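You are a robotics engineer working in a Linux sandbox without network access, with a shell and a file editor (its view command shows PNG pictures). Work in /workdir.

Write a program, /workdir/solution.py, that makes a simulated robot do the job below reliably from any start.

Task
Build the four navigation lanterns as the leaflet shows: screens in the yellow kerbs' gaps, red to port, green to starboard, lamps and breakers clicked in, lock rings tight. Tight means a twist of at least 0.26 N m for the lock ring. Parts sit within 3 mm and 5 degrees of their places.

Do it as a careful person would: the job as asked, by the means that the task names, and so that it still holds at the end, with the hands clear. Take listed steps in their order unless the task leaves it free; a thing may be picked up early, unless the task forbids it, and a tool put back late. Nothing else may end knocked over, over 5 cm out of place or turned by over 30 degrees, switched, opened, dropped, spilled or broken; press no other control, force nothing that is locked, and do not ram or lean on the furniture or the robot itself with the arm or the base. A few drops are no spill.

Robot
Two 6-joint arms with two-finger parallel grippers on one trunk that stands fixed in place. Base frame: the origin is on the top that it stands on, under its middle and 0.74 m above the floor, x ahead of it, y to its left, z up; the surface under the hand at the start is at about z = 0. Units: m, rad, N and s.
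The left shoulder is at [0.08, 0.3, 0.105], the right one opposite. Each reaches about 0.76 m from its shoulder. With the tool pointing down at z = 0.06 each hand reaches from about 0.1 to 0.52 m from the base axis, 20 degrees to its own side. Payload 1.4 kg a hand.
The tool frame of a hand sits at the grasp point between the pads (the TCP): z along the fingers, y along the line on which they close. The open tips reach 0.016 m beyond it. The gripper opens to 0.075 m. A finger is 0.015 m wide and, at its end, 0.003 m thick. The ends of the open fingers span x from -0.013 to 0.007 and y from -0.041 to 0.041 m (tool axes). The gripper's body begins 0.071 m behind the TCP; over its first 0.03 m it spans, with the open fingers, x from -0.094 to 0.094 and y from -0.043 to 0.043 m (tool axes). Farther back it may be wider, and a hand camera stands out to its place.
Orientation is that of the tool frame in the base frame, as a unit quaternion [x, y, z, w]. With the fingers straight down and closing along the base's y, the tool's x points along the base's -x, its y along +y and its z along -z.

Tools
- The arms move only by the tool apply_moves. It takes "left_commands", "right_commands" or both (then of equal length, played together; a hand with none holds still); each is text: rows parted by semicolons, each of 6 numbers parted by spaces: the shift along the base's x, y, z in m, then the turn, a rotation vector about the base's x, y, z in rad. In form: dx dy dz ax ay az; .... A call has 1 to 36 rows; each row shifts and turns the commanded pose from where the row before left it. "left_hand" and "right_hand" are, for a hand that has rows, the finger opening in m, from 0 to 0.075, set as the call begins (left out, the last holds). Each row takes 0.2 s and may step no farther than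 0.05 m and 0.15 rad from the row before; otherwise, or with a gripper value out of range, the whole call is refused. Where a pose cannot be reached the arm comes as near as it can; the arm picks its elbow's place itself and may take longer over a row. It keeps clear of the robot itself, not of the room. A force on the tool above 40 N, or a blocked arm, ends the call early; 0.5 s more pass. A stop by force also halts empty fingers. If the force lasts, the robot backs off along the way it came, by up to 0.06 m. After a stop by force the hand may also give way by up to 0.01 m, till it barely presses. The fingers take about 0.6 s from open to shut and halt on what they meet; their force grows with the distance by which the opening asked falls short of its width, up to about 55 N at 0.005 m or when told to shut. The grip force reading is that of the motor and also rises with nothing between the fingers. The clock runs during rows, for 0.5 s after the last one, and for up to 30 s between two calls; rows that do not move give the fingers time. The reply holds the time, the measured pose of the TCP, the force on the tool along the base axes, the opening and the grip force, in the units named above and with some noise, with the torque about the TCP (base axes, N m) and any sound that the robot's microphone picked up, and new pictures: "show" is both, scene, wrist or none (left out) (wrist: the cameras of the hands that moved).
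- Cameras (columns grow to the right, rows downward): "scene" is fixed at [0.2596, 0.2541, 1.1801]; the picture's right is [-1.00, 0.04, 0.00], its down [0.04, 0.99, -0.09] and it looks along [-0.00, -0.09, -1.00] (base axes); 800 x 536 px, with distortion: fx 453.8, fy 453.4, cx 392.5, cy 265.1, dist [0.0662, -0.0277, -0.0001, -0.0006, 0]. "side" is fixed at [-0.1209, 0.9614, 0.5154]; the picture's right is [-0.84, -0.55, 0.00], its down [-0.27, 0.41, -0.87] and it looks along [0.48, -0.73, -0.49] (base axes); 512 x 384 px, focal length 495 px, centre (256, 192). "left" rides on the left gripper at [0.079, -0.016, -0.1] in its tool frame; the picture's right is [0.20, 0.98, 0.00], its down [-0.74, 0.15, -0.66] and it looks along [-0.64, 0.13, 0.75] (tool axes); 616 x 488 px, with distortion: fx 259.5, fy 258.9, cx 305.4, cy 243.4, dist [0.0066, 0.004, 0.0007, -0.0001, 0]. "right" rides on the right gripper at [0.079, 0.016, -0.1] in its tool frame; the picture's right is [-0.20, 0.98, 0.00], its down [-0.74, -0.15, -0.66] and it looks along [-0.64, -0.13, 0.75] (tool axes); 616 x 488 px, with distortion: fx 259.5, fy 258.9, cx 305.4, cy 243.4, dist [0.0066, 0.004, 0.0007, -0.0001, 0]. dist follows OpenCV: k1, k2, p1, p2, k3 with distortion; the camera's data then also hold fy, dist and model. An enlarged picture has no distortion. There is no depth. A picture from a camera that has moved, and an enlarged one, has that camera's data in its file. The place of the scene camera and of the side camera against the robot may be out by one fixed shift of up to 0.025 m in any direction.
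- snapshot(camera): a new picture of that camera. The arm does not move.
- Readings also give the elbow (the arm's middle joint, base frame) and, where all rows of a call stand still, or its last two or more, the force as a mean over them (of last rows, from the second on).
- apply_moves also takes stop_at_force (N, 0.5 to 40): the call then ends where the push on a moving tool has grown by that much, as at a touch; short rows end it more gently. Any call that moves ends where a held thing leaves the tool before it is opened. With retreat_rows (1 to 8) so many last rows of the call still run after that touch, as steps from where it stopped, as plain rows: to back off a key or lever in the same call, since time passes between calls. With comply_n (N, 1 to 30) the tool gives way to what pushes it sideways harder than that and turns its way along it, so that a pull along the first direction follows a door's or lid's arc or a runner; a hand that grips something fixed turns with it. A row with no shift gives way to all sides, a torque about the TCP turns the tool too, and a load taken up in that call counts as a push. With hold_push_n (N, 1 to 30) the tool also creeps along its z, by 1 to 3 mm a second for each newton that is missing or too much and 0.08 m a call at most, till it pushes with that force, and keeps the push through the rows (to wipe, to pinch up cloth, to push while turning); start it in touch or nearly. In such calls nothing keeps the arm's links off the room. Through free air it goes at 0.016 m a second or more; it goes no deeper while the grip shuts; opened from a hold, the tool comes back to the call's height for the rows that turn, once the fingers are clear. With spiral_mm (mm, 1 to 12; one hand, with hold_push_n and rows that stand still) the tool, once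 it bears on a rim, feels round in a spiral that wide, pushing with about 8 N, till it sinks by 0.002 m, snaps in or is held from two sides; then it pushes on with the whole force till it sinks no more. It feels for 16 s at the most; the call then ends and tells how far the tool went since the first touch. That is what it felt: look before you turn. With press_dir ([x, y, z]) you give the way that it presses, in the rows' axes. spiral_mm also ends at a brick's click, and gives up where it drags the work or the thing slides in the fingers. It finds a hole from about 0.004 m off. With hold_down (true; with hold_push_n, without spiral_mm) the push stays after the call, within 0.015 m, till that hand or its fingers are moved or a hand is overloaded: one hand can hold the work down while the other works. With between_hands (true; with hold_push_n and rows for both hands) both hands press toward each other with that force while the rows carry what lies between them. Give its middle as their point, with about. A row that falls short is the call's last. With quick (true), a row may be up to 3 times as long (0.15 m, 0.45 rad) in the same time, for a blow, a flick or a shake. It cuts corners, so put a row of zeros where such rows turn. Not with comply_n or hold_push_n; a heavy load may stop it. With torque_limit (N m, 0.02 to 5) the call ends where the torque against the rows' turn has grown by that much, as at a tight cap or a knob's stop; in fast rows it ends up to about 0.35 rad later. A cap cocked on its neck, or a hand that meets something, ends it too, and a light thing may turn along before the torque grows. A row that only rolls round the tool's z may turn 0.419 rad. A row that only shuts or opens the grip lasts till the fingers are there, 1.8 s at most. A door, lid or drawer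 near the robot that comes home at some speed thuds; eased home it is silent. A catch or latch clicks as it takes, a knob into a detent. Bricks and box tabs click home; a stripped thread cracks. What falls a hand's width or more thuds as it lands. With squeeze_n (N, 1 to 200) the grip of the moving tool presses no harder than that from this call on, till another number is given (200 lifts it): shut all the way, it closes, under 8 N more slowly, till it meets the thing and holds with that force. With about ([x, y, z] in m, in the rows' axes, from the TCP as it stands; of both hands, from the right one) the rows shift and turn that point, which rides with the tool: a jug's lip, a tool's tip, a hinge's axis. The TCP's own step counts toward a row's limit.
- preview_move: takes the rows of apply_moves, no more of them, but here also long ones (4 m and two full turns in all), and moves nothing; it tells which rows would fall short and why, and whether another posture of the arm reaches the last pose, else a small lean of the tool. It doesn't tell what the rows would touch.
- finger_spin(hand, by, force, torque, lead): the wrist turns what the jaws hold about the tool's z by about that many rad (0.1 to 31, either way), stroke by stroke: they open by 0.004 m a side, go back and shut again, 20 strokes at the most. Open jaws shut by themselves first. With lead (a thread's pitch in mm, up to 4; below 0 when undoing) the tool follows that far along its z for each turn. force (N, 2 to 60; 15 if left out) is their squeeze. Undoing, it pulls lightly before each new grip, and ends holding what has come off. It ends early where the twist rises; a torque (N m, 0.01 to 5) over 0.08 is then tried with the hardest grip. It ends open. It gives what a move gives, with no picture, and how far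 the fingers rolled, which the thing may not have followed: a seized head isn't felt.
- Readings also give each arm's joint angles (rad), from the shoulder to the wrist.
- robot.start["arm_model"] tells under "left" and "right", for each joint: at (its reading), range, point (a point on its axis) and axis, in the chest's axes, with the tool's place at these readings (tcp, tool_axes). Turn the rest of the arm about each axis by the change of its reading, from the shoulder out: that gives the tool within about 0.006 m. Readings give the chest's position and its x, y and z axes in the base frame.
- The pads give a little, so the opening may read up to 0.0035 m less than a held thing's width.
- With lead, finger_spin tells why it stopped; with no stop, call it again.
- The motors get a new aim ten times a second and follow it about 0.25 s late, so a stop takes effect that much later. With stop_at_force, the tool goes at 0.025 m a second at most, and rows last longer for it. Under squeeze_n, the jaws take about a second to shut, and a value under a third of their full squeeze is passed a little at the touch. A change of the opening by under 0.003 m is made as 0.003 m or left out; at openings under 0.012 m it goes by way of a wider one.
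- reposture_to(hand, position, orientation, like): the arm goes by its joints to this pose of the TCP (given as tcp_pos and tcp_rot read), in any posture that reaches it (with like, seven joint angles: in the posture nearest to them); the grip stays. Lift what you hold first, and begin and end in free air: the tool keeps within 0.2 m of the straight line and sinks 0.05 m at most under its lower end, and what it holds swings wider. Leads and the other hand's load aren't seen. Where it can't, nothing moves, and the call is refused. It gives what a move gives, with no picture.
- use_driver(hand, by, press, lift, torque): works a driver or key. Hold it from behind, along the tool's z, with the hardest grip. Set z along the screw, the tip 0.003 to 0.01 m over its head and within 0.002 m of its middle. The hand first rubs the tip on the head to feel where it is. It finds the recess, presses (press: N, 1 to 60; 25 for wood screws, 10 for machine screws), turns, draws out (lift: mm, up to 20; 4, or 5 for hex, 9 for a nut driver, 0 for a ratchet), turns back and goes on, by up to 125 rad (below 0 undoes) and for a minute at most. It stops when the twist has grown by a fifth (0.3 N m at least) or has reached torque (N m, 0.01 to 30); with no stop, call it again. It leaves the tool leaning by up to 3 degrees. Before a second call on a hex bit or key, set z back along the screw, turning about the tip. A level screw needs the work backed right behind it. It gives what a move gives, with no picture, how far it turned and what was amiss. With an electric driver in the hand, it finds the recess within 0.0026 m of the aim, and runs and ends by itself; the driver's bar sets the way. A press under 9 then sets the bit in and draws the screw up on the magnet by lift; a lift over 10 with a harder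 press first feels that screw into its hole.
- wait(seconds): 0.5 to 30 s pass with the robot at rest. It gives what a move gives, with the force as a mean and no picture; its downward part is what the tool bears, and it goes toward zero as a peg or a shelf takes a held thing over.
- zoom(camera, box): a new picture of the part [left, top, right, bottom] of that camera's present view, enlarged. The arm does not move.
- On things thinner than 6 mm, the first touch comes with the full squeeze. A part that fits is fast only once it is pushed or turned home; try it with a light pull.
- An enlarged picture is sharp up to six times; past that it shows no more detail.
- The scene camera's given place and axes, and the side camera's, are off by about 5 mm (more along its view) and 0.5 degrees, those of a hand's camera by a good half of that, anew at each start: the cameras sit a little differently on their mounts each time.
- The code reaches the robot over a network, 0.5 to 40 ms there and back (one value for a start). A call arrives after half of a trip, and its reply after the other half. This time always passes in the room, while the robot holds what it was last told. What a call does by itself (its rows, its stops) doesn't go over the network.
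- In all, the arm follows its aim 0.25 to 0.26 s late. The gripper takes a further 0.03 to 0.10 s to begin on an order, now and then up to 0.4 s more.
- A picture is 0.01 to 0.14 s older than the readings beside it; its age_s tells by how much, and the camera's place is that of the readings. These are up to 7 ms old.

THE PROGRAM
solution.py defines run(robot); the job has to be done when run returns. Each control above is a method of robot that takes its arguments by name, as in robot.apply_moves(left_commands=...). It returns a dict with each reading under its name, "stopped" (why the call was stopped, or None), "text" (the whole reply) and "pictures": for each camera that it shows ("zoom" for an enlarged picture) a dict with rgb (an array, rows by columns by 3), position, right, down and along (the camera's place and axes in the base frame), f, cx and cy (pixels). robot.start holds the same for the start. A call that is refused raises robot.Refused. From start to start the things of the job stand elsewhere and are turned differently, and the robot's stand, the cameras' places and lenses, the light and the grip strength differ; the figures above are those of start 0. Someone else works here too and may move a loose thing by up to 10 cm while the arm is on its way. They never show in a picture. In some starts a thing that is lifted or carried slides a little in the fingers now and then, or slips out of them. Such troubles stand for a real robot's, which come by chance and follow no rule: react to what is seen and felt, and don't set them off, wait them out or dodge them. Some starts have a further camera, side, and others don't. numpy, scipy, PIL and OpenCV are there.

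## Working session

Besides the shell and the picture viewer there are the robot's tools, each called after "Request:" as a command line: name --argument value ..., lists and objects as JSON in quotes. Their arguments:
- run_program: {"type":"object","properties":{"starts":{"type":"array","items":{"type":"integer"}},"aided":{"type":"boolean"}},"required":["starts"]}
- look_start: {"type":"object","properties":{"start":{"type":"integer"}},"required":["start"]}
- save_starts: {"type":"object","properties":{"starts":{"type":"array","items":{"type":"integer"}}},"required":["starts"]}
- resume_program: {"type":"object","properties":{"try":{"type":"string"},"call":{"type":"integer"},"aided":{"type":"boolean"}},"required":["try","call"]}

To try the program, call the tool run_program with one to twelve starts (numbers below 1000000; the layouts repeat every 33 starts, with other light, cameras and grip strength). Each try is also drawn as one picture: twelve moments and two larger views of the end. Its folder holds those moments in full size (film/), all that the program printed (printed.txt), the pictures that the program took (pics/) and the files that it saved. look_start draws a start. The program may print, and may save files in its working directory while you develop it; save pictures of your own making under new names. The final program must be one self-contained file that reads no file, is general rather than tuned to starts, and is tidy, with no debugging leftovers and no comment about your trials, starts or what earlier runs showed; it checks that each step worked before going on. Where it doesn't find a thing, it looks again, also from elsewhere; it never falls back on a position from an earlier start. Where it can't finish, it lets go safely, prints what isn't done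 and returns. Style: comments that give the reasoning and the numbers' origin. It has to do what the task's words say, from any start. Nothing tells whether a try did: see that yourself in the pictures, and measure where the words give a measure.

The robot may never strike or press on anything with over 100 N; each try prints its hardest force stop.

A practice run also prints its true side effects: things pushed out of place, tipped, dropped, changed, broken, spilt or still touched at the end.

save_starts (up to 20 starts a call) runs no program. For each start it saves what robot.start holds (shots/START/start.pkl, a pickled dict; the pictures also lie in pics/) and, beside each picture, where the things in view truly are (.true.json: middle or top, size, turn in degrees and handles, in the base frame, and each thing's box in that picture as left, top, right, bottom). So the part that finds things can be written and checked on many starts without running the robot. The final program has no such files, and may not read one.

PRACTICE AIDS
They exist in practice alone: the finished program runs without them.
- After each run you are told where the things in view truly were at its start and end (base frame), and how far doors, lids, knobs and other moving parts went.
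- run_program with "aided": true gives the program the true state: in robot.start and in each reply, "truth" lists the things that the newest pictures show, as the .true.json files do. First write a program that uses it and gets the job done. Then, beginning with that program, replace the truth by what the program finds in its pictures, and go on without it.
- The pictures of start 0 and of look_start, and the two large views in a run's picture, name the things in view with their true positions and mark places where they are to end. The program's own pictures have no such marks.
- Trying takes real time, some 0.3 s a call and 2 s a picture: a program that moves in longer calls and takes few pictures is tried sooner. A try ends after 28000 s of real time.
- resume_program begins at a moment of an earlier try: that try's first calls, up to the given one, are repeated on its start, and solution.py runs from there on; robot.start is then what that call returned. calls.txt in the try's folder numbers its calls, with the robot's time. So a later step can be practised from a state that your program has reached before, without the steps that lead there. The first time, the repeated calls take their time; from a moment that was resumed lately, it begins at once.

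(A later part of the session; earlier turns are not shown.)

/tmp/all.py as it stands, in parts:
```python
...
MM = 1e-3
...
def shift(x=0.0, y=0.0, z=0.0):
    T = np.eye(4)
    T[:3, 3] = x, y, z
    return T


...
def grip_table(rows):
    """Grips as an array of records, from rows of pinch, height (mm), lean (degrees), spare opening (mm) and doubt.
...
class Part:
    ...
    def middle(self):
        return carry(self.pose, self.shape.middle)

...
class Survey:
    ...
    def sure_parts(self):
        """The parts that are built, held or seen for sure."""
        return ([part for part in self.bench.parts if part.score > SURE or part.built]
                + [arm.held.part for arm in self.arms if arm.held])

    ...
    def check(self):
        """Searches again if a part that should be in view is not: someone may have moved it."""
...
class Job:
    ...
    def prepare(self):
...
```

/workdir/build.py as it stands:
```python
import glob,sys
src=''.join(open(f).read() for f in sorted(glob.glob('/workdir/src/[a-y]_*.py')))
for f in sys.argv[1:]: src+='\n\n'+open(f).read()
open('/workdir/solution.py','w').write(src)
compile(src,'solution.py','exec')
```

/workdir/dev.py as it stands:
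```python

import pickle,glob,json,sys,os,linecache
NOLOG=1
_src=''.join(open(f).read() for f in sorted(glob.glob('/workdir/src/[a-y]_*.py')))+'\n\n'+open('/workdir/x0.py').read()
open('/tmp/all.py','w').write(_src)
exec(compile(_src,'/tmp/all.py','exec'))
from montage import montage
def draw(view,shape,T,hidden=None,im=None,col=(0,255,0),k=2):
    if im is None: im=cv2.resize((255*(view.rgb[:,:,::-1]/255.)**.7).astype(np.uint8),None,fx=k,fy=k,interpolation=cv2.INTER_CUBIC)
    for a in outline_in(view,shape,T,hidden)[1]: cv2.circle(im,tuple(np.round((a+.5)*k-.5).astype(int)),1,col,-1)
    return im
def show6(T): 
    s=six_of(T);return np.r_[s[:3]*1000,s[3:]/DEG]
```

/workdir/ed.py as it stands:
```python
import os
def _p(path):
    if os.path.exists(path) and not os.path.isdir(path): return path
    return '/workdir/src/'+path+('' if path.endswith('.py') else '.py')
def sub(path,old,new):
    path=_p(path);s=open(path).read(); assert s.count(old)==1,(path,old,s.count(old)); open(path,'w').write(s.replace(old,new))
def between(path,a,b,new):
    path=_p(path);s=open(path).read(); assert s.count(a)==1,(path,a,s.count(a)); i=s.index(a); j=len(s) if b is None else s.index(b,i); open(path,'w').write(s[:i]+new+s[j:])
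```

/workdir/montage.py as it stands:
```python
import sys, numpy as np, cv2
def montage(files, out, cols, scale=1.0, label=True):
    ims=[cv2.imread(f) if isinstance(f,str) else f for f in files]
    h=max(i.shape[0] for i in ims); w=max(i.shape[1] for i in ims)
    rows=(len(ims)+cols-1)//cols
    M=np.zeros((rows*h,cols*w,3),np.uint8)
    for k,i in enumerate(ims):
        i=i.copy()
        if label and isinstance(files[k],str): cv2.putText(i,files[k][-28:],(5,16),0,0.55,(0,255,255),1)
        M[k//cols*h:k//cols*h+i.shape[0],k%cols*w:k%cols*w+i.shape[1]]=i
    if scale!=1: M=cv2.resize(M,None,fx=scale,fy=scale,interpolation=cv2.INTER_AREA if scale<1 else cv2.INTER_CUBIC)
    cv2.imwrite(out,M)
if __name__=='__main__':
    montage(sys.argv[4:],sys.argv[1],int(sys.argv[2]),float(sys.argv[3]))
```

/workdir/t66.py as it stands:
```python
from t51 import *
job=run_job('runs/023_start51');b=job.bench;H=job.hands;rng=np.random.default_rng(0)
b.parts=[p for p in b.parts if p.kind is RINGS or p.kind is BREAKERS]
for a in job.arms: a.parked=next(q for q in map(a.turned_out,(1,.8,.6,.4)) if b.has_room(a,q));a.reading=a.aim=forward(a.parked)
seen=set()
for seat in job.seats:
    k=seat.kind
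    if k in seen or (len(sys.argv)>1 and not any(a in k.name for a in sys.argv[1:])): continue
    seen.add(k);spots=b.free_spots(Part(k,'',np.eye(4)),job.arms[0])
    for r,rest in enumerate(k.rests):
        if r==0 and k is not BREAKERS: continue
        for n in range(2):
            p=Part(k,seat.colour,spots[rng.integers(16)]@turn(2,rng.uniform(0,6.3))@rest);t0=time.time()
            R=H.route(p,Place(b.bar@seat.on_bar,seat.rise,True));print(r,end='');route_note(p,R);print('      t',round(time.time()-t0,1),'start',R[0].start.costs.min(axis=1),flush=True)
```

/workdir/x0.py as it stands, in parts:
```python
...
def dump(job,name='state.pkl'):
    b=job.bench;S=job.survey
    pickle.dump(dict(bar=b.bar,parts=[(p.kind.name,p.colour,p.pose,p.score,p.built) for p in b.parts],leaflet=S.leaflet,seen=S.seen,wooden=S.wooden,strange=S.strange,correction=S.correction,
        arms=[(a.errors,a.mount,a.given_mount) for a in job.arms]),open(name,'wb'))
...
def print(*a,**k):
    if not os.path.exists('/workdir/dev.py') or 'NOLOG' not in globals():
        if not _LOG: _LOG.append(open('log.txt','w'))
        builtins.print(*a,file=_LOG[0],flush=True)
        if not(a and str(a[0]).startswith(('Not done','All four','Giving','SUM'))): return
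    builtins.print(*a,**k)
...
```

```bash
cd /workdir && cat > e6.py <<'EOF'
from ed import *
between('e_plan','        # Less sure grips, for a part','def resting','''        # Less sure grips, for a part that is hemmed in or far off: near its ends, or with the fingers barely open.
        top, leans = shape.height / MM - 5, range(-180, 180, 5)
        heights = np.linspace(min(heights) - 2, top, 4)
        odd = [*odd, *((*row, 11 / row[-1]) for row in itertools.product(pinches, heights, leans, (14, 7)))]
        if not self.round:  # one that lies flat leaves the fingers' corners no room, unless they stay a little higher
            beside = [(frame @ shift(x * MM), *rest) for frame, *rest in pinches for x in (-4.5, -3, 3, 4.5)]
            odd += itertools.product(beside, (shape.middle[2] / MM, top - 1), leans[::3], [14], [1.5])
        self.odd_grips = grip_table(odd)


''')
EOF
PYTHONPATH=. python e6.py; (python t66.py narrow medium > tmp/a.txt &  python t66.py breaker > tmp/b.txt; wait); cat tmp/a.txt tmp/b.txt | grep -v " t "
```

```text
1   blue narrow screen 1.00 [100.2 625.9   6.0] [('L', 45, 45, 31, 0.8, 11.1, 150, 511), ('L', 6, 6, 31, 0.0, 8.5, 325, 95)]
1   blue narrow screen 1.00 [ 160.3 -529.1    6.0] [('R', 45, 45, 31, 0.8, 15.0, 150, -88), ('L', 6, 6, 31, 0.0, 7.5, 325, 95)]
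2   blue narrow screen 1.00 [145.2 -79.1   6.0] [('L', 90, 0, 31, 0.0, 999.0, 325, 95)]
2   blue narrow screen 1.00 [145.2  70.9   6.0] [('L', 90, 0, 31, 0.0, 999.0, 325, 95)]
1   grey medium screen 1.00 [ 340.3 -244.1   11.6] [('R', 45, 45, 34, 0.8, 12.1, 397, -299), ('R', 14, 14, 34, 0.0, 8.2, 325, 5)]
1   grey medium screen 1.00 [205.2 550.9  11.6] [('L', 50, 40, 34, 0.0, 9.5, 199, 550), ('L', 14, 14, 34, 0.0, 9.3, 325, 5)]
2   grey medium screen 1.00 [ 340.3 -244.1   11.6] [('L', 90, 0, 34, 0.0, 999.0, 325, 5)]
2   grey medium screen 1.00 [100.2 520.9  11.6] [('L', 45, 45, 34, 1.5, 12.7, 164, 503), ('L', 14, 14, 34, 0.0, 9.2, 325, 5)]
0   purple breaker 1.00 [ 100.3 -529.1    4.0] [('R', 0, 0, 20, 1.5, 11.8, 168, -19), ('R', 45, 45, 20, 1.5, 47.4, 269, 185)]
0   purple breaker 1.00 [205.2 550.9   4.0] [('L', 90, 0, 20, 0.0, 999.0, 269, 185)]
1   purple breaker 1.00 [160.2 -34.1  10.0] [('L', 45, 45, 8, 2.8, 50.7, 269, 185)]
1   purple breaker 1.00 [160.2  40.9  10.0] [('R', 0, 0, 8, 2.0, 10.9, 174, 32), ('L', 45, 45, 8, 2.0, 39.9, 269, 185)]
2   purple breaker 1.00 [ 265.3 -484.1   16.9] [('L', 180, 0, 20, 0.0, 999.0, 269, 185)]
2   purple breaker 1.00 [ 325.3 -229.1   16.9] [('L', 180, 0, 20, 0.0, 999.0, 269, 185)]
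```

```bash
cd /workdir && cat > x1.py <<'EOF'
def run(robot):
    job = Job(robot);JOB.append(job);job.prepare();dump(job)
    print('SUM',len(job.survey.sure_parts()),[(str(p),round(p.score,2),p.middle()/MM) for p in job.bench.parts if p.score<.75],job.rig.readings['clock'])
    job.survey.check()
    print('SUM',len(job.survey.sure_parts()),job.rig.readings['clock'])
EOF
python build.py x0.py x1.py
```

```text
(no output)
```

Request:
run_program --starts '[48,53,59,85]'

```text
start 48: the program ran to its end; ended at 145 s after 115 calls; force stops 0; side effects: none; picture: runs/024_start48/film.png
truly, at the start (base frame, m): wide light screen middle [0.363, 0.215, 0.018], turned 103.0 degrees; red lantern lens middle [0.617, -0.36, 0.025], turned 151.0 degrees; narrow light screen middle [-0.066, 0.086, 0.018], turned 58.0 degrees; clear lantern lens middle [0.648, -0.247, 0.025], turned 50.0 degrees; medium light screen middle [0.531, -0.074, 0.018], turned -44.0 degrees; clear lantern lens middle [0.59, -0.182, 0.025], turned -59.0 degrees; wide light screen middle [0.196, -0.165, 0.018], turned -103.0 degrees; green lantern lens middle [0.779, -0.224, 0.025], turned -147.0 degrees; lantern lamp middle [0.29, 0.045, 0.009], turned 79.0 degrees; lock ring middle [0.414, -0.032, 0.007], turned -37.0 degrees; three amp blade breaker middle [0.422, -0.462, 0.022], turned -21.0 degrees; lantern lamp middle [0.294, 0.149, 0.009], turned -84.0 degrees; lock ring middle [0.137, 0.129, 0.007], turned -1.0 degrees; ten amp blade breaker middle [0.337, -0.431, 0.022], turned -21.0 degrees; lantern lamp middle [0.0, 0.175, 0.009], turned 131.0 degrees; lock ring middle [0.221, 0.351, 0.007], turned 100.0 degrees
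truly, at the end (base frame, m): wide light screen middle [0.363, 0.215, 0.018], turned 103.0 degrees; red lantern lens middle [0.617, -0.36, 0.025], turned 151.0 degrees; narrow light screen middle [-0.066, 0.086, 0.018], turned 58.0 degrees; clear lantern lens middle [0.648, -0.247, 0.025], turned 50.0 degrees; medium light screen middle [0.531, -0.074, 0.018], turned -44.0 degrees; clear lantern lens middle [0.59, -0.182, 0.025], turned -59.0 degrees; wide light screen middle [0.196, -0.165, 0.018], turned -103.0 degrees; green lantern lens middle [0.779, -0.224, 0.025], turned -147.0 degrees; lantern lamp middle [0.29, 0.045, 0.009], turned 79.0 degrees; lock ring middle [0.414, -0.032, 0.007], turned -37.0 degrees; three amp blade breaker middle [0.422, -0.462, 0.022], turned -21.0 degrees; lantern lamp middle [0.294, 0.149, 0.009], turned -84.0 degrees; lock ring middle [0.137, 0.129, 0.007], turned -1.0 degrees; ten amp blade breaker middle [0.337, -0.431, 0.022], turned -21.0 degrees; lantern lamp middle [0.0, 0.175, 0.009], turned 131.0 degrees; lock ring middle [0.221, 0.351, 0.007], turned 100.0 degrees
SUM 20 [('white lamp', np.float64(0.68), array([ -4.8, 180.7,   8.8])), ('blue narrow screen', np.float64(0.67), array([-68.4,  89.1,  18.0]))] 139.1
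SUM 20 139.1

start 53: the program ran to its end; ended at 287 s after 199 calls; force stops 0; side effects: none; picture: runs/024_start53/film.png
truly, at the start (base frame, m): wide light screen middle [0.113, 0.065, 0.018], turned -172.0 degrees; red lantern lens middle [0.443, -0.4, 0.025], turned -170.0 degrees; narrow light screen middle [0.398, -0.028, 0.018], turned 18.0 degrees; clear lantern lens middle [0.464, -0.227, 0.025], turned -103.0 degrees; medium light screen middle [0.456, -0.3, 0.018], turned -18.0 degrees; clear lantern lens middle [0.13, -0.371, 0.025], turned 10.0 degrees; wide light screen middle [0.364, 0.319, 0.018], turned -161.0 degrees; green lantern lens middle [0.515, -0.56, 0.025], turned 18.0 degrees; lantern lamp middle [0.075, -0.132, 0.009], turned 44.0 degrees; lock ring middle [0.154, -0.225, 0.007], turned -102.0 degrees; three amp blade breaker middle [0.296, -0.614, 0.022], turned -70.0 degrees; lantern lamp middle [0.142, 0.132, 0.009], turned -12.0 degrees; lock ring middle [0.33, 0.09, 0.007], turned -78.0 degrees; ten amp blade breaker middle [0.265, -0.529, 0.022], turned -70.0 degrees; lantern lamp middle [0.453, -0.117, 0.009], turned -137.0 degrees; lock ring middle [0.438, 0.127, 0.007], turned -147.0 degrees
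truly, at the end (base frame, m): wide light screen middle [0.113, 0.065, 0.018], turned -172.0 degrees; red lantern lens middle [0.443, -0.4, 0.025], turned -170.0 degrees; narrow light screen middle [0.398, -0.028, 0.018], turned 18.0 degrees; clear lantern lens middle [0.464, -0.227, 0.025], turned -103.0 degrees; medium light screen middle [0.456, -0.3, 0.018], turned -18.0 degrees; clear lantern lens middle [0.13, -0.371, 0.025], turned 10.0 degrees; wide light screen middle [0.364, 0.319, 0.018], turned -161.0 degrees; green lantern lens middle [0.515, -0.56, 0.025], turned 18.0 degrees; lantern lamp middle [0.075, -0.132, 0.009], turned 44.0 degrees; lock ring middle [0.154, -0.225, 0.007], turned -102.0 degrees; three amp blade breaker middle [0.296, -0.614, 0.022], turned -70.0 degrees; lantern lamp middle [0.142, 0.132, 0.009], turned -12.0 degrees; lock ring middle [0.33, 0.09, 0.007], turned -78.0 degrees; ten amp blade breaker middle [0.265, -0.529, 0.022], turned -70.0 degrees; lantern lamp middle [0.453, -0.117, 0.009], turned -137.0 degrees; lock ring middle [0.438, 0.127, 0.007], turned -147.0 degrees
SUM 19 [] 284.4
SUM 19 284.4

start 59: the program ran to its end; ended at 150 s after 113 calls; force stops 0; side effects: none; picture: runs/024_start59/film.png
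truly, at the start (base frame, m): wide light screen middle [0.198, -0.239, 0.018], turned -84.0 degrees; red lantern lens middle [0.464, -0.723, 0.025], turned 105.0 degrees; narrow light screen middle [0.306, 0.179, 0.018], turned -88.0 degrees; clear lantern lens middle [0.167, -0.402, 0.025], turned -101.0 degrees; medium light screen middle [0.455, -0.276, 0.018], turned -113.0 degrees; clear lantern lens middle [0.519, -0.56, 0.025], turned -4.0 degrees; wide light screen middle [0.102, -0.15, 0.018], turned -19.0 degrees; green lantern lens middle [0.41, -0.558, 0.025], turned 41.0 degrees; lantern lamp middle [0.221, -0.076, 0.009], turned 131.0 degrees; lock ring middle [0.334, 0.013, 0.007], turned 16.0 degrees; three amp blade breaker middle [0.141, -0.565, 0.022], turned -70.0 degrees; lantern lamp middle [0.441, -0.075, 0.009], turned 157.0 degrees; lock ring middle [0.435, -0.181, 0.007], turned -162.0 degrees; ten amp blade breaker middle [0.11, -0.481, 0.022], turned -70.0 degrees; lantern lamp middle [0.472, 0.03, 0.009], turned -88.0 degrees; lock ring middle [0.501, 0.133, 0.007], turned 56.0 degrees
truly, at the end (base frame, m): wide light screen middle [0.198, -0.239, 0.018], turned -84.0 degrees; red lantern lens middle [0.464, -0.723, 0.025], turned 105.0 degrees; narrow light screen middle [0.306, 0.179, 0.018], turned -88.0 degrees; clear lantern lens middle [0.167, -0.402, 0.025], turned -101.0 degrees; medium light screen middle [0.455, -0.276, 0.018], turned -113.0 degrees; clear lantern lens middle [0.519, -0.56, 0.025], turned -4.0 degrees; wide light screen middle [0.102, -0.15, 0.018], turned -19.0 degrees; green lantern lens middle [0.41, -0.558, 0.025], turned 41.0 degrees; lantern lamp middle [0.221, -0.076, 0.009], turned 131.0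 degrees; lock ring middle [0.334, 0.013, 0.007], turned 16.0 degrees; lantern lamp middle [0.441, -0.075, 0.009], turned 157.0 degrees; lock ring middle [0.435, -0.181, 0.007], turned -162.0 degrees; lantern lamp middle [0.472, 0.03, 0.009], turned -88.0 degrees; lock ring middle [0.501, 0.133, 0.007], turned 56.0 degrees; five amp blade breaker middle [0.157, -0.607, 0.022], turned -70.0 degrees; lantern lamp middle [0.153, -0.096, 0.009], turned -178.0 degrees
SUM 20 [] 142.1
SUM 20 142.1

start 85: the program ran to its end; ended at 220 s after 156 calls; force stops 0; side effects: none; picture: runs/024_start85/film.png
truly, at the start (base frame, m): wide light screen middle [0.414, 0.375, 0.018], turned -159.0 degrees; red lantern lens middle [0.084, -0.155, 0.025], turned 126.0 degrees; narrow light screen middle [0.357, 0.071, 0.018], turned 145.0 degrees; clear lantern lens middle [0.306, -0.561, 0.025], turned -122.0 degrees; medium light screen middle [0.325, 0.146, 0.018], turned -80.0 degrees; clear lantern lens middle [0.438, -0.416, 0.025], turned -68.0 degrees; wide light screen middle [0.185, -0.176, 0.018], turned 17.0 degrees; green lantern lens middle [0.492, -0.163, 0.025], turned 113.0 degrees; lantern lamp middle [0.494, 0.172, 0.009], turned -112.0 degrees; lock ring middle [0.458, 0.039, 0.007], turned 173.0 degrees; three amp blade breaker middle [0.211, -0.54, 0.022], turned -81.0 degrees; lantern lamp middle [0.199, 0.016, 0.009], turned 98.0 degrees; lock ring middle [0.415, 0.15, 0.007], turned 145.0 degrees; ten amp blade breaker middle [0.198, -0.451, 0.022], turned -81.0 degrees; lantern lamp middle [0.145, 0.337, 0.009], turned 112.0 degrees; lock ring middle [0.339, 0.395, 0.007], turned -112.0 degrees
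truly, at the end (base frame, m): wide light screen middle [0.414, 0.375, 0.018], turned -159.0 degrees; red lantern lens middle [0.084, -0.155, 0.025], turned 126.0 degrees; narrow light screen middle [0.357, 0.071, 0.018], turned 145.0 degrees; clear lantern lens middle [0.306, -0.561, 0.025], turned -122.0 degrees; medium light screen middle [0.325, 0.146, 0.018], turned -80.0 degrees; clear lantern lens middle [0.438, -0.416, 0.025], turned -68.0 degrees; wide light screen middle [0.185, -0.176, 0.018], turned 17.0 degrees; green lantern lens middle [0.492, -0.163, 0.025], turned 113.0 degrees; lantern lamp middle [0.494, 0.172, 0.009], turned -112.0 degrees; lock ring middle [0.458, 0.039, 0.007], turned 173.0 degrees; three amp blade breaker middle [0.211, -0.54, 0.022], turned -81.0 degrees; lantern lamp middle [0.199, 0.016, 0.009], turned 98.0 degrees; lock ring middle [0.415, 0.15, 0.007], turned 145.0 degrees; ten amp blade breaker middle [0.198, -0.451, 0.022], turned -81.0 degrees; lantern lamp middle [0.145, 0.337, 0.009], turned 112.0 degrees; lock ring middle [0.339, 0.395, 0.007], turned -112.0 degrees
SUM 20 [('white lamp', 0.74, array([493.4, 159.4,   7.3])), ('white lamp', 0.64, array([324.8, 209.8,   7.7]))] 217.6
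SUM 20 217.6
```

```bash
cd /workdir; for s in 48 53 59 85; do echo $s; grep -E "survey|identify|!!" runs/024_start$s/log.txt | cut -c1-200; done
```

```text
48
   survey #27 c69 scene 19 20 ['white lamp 0.57', 'blue narrow screen 0.66']
   survey #28 c79 scene 19 20 ['white lamp 0.57', 'blue narrow screen 0.67']
   survey #29 c88 scene 20 20 ['white lamp 0.68', 'blue narrow screen 0.67']
53
   survey #25 c64 scene 19 19 []
   survey #26 c76 scene 19 19 []
   survey #27 c87 scene 19 19 []
   survey #28 c98 scene 19 19 []
   survey #29 c110 scene 19 19 []
   identify #30 c114 0.91 318 [-17.5   3.0 -13.1  -0.4  -0.3  -0.1] ('clear lens', array([ 156.7, -351.8,   12.0]), array([90.9, 33.7]))
   survey #31 c114 right 19 19 []
   identify #32 c117 0.34 169 [ 37.6 -10.3 -12.3  -0.0 180.0  -0.0] ('clear lens', array([ 104.5, -435.7,   12.0]), array([90.9,  0.0]))
   survey #33 c117 right 19 19 []
   identify #34 c121 0.3 265 [ -7.5 -10.2 -14.2  71.9  72.4 -67.1] ('clear lens', array([258.3, 175.9,  12.1]), array([100.0,   0.0]))
   survey #35 c121 left 19 19 []
   identify #36 c125 0.43 152 [100.4 -60.6 -13.5  23.5  91.6 -22.0] ('clear lens', array([ 647.5, -781.3,   11.8]), array([0.0, 0.0]))
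   survey #37 c125 right 19 19 []
   identify #38 c128 0.28 246 [  20.9  -10.1  -14.4 -123.2   16.6  115.3] ('clear lens', array([ 120.9, -307.7,   12.0]), array([80.6, 20.7]))
   survey #39 c128 right 19 19 []
   identify #40 c132 0.32 255 [-15.5  31.4 -14.8  60.3  79.1 -56.3] ('clear lens', array([646.8, 346.8,  12.1]), array([76.8,  4.9]))
   survey #41 c132 left 19 19 []
   identify #42 c136 0.22 250 [ -1.5 -29.5 -14.7 -71.3  72.6  66.7] ('clear lens', array([ -1.9, 100.7,  12.2]), array([15.1,  0.0]))
   survey #43 c136 left 19 19 []
   identify #44 c140 0.35 160 [  89.4 -109.7  -14.3   37.6   88.2  -35.2] ('clear lens', array([665.9,  42.7,  12.0]), array([0.0, 0.0]))
   survey #45 c140 left 19 19 []
   identify #46 c143 0.22 250 [  4.5 -14.4 -16.7  -0.1  93.8   0.1] ('clear lens', array([ 113.2, -187.7,   12.0]), array([37.5,  0.0]))
   survey #47 c143 left 19 19 []
   identify #48 c147 0.47 247 [-26.9  -8.2 -15.9 -71.1  72.7  66.6] ('clear lens', array([385.6, -56.5,  12.0]), array([0.0, 0.0]))
   survey #49 c147 right 19 19 []
   identify #50 c150 0.31 178 [-39.4   9.3 -15.9 -82.6  64.5  77.3] ('clear lens', array([ 388.8, -320.5,   12.0]), array([0.0, 0.0]))
   survey #51 c150 right 19 19 []
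   identify #52 c153 0.24 267 [ 25.5  23.0 -16.5  36.4  88.6 -34.0] ('clear lens', array([ 108.7, -375.7,   12.0]), array([80.8, 48.4]))
   survey #53 c153 right 19 19 []
59
   survey #25 c64 scene 19 20 ['black wide screen 0.62']
   survey #26 c76 scene 19 20 ['black wide screen 0.62']
   survey #27 c88 scene 20 20 []
85
   survey #26 c67 scene 17 20 ['white lamp 0.60', 'white lamp 0.60', 'white lamp 0.58']
   survey #27 c78 scene 17 20 ['white lamp 0.60', 'white lamp 0.60', 'white lamp 0.58']
   survey #28 c88 scene 17 20 ['white lamp 0.61', 'white lamp 0.60', 'white lamp 0.58']
   survey #29 c99 scene 17 20 ['white lamp 0.61', 'white lamp 0.60', 'white lamp 0.58']
   survey #30 c110 scene 17 20 ['white lamp 0.61', 'white lamp 0.60', 'white lamp 0.58']
   identify #31 c114 0.64 141 [ -0.8  -1.3 -25.2  71.6  67.8 -71.6] ('white lamp', array([325.6, 211.1,  12.0]), array([100.0,  78.8]))
   survey #32 c114 left 18 20 ['white lamp 0.64', 'white lamp 0.60', 'white lamp 0.58']
   identify #33 c117 0.81 145 [ -3.4   8.4 -25.6  53.4  78.1 -53.3] ('white lamp', array([146.6, 320.9,  12.0]), array([100.0,  90.6]))
   survey #34 c117 left 19 20 ['white lamp 0.64', 'white lamp 0.58']
   identify #35 c120 0.74 127 [  0.3  -2.1 -25.7 -52.6  78.4  52.6] ('white lamp', array([493.1, 161.5,  12.0]), array([100.0,  78.9]))
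   survey #36 c120 left 20 20 ['white lamp 0.64']
```

```bash
cd /workdir && python - <<'EOF'
from montage import montage
d='runs/024_start53/'
montage([d+'fit030_identify.jpg',d+'fit031_survey.jpg',d+'fit052_identify.jpg',d+'fit053_survey.jpg',d+'fit038_identify.jpg',d+'fit039_survey.jpg'],'tmp/m.jpg',3,1)
EOF
```

```text
(no output)
```

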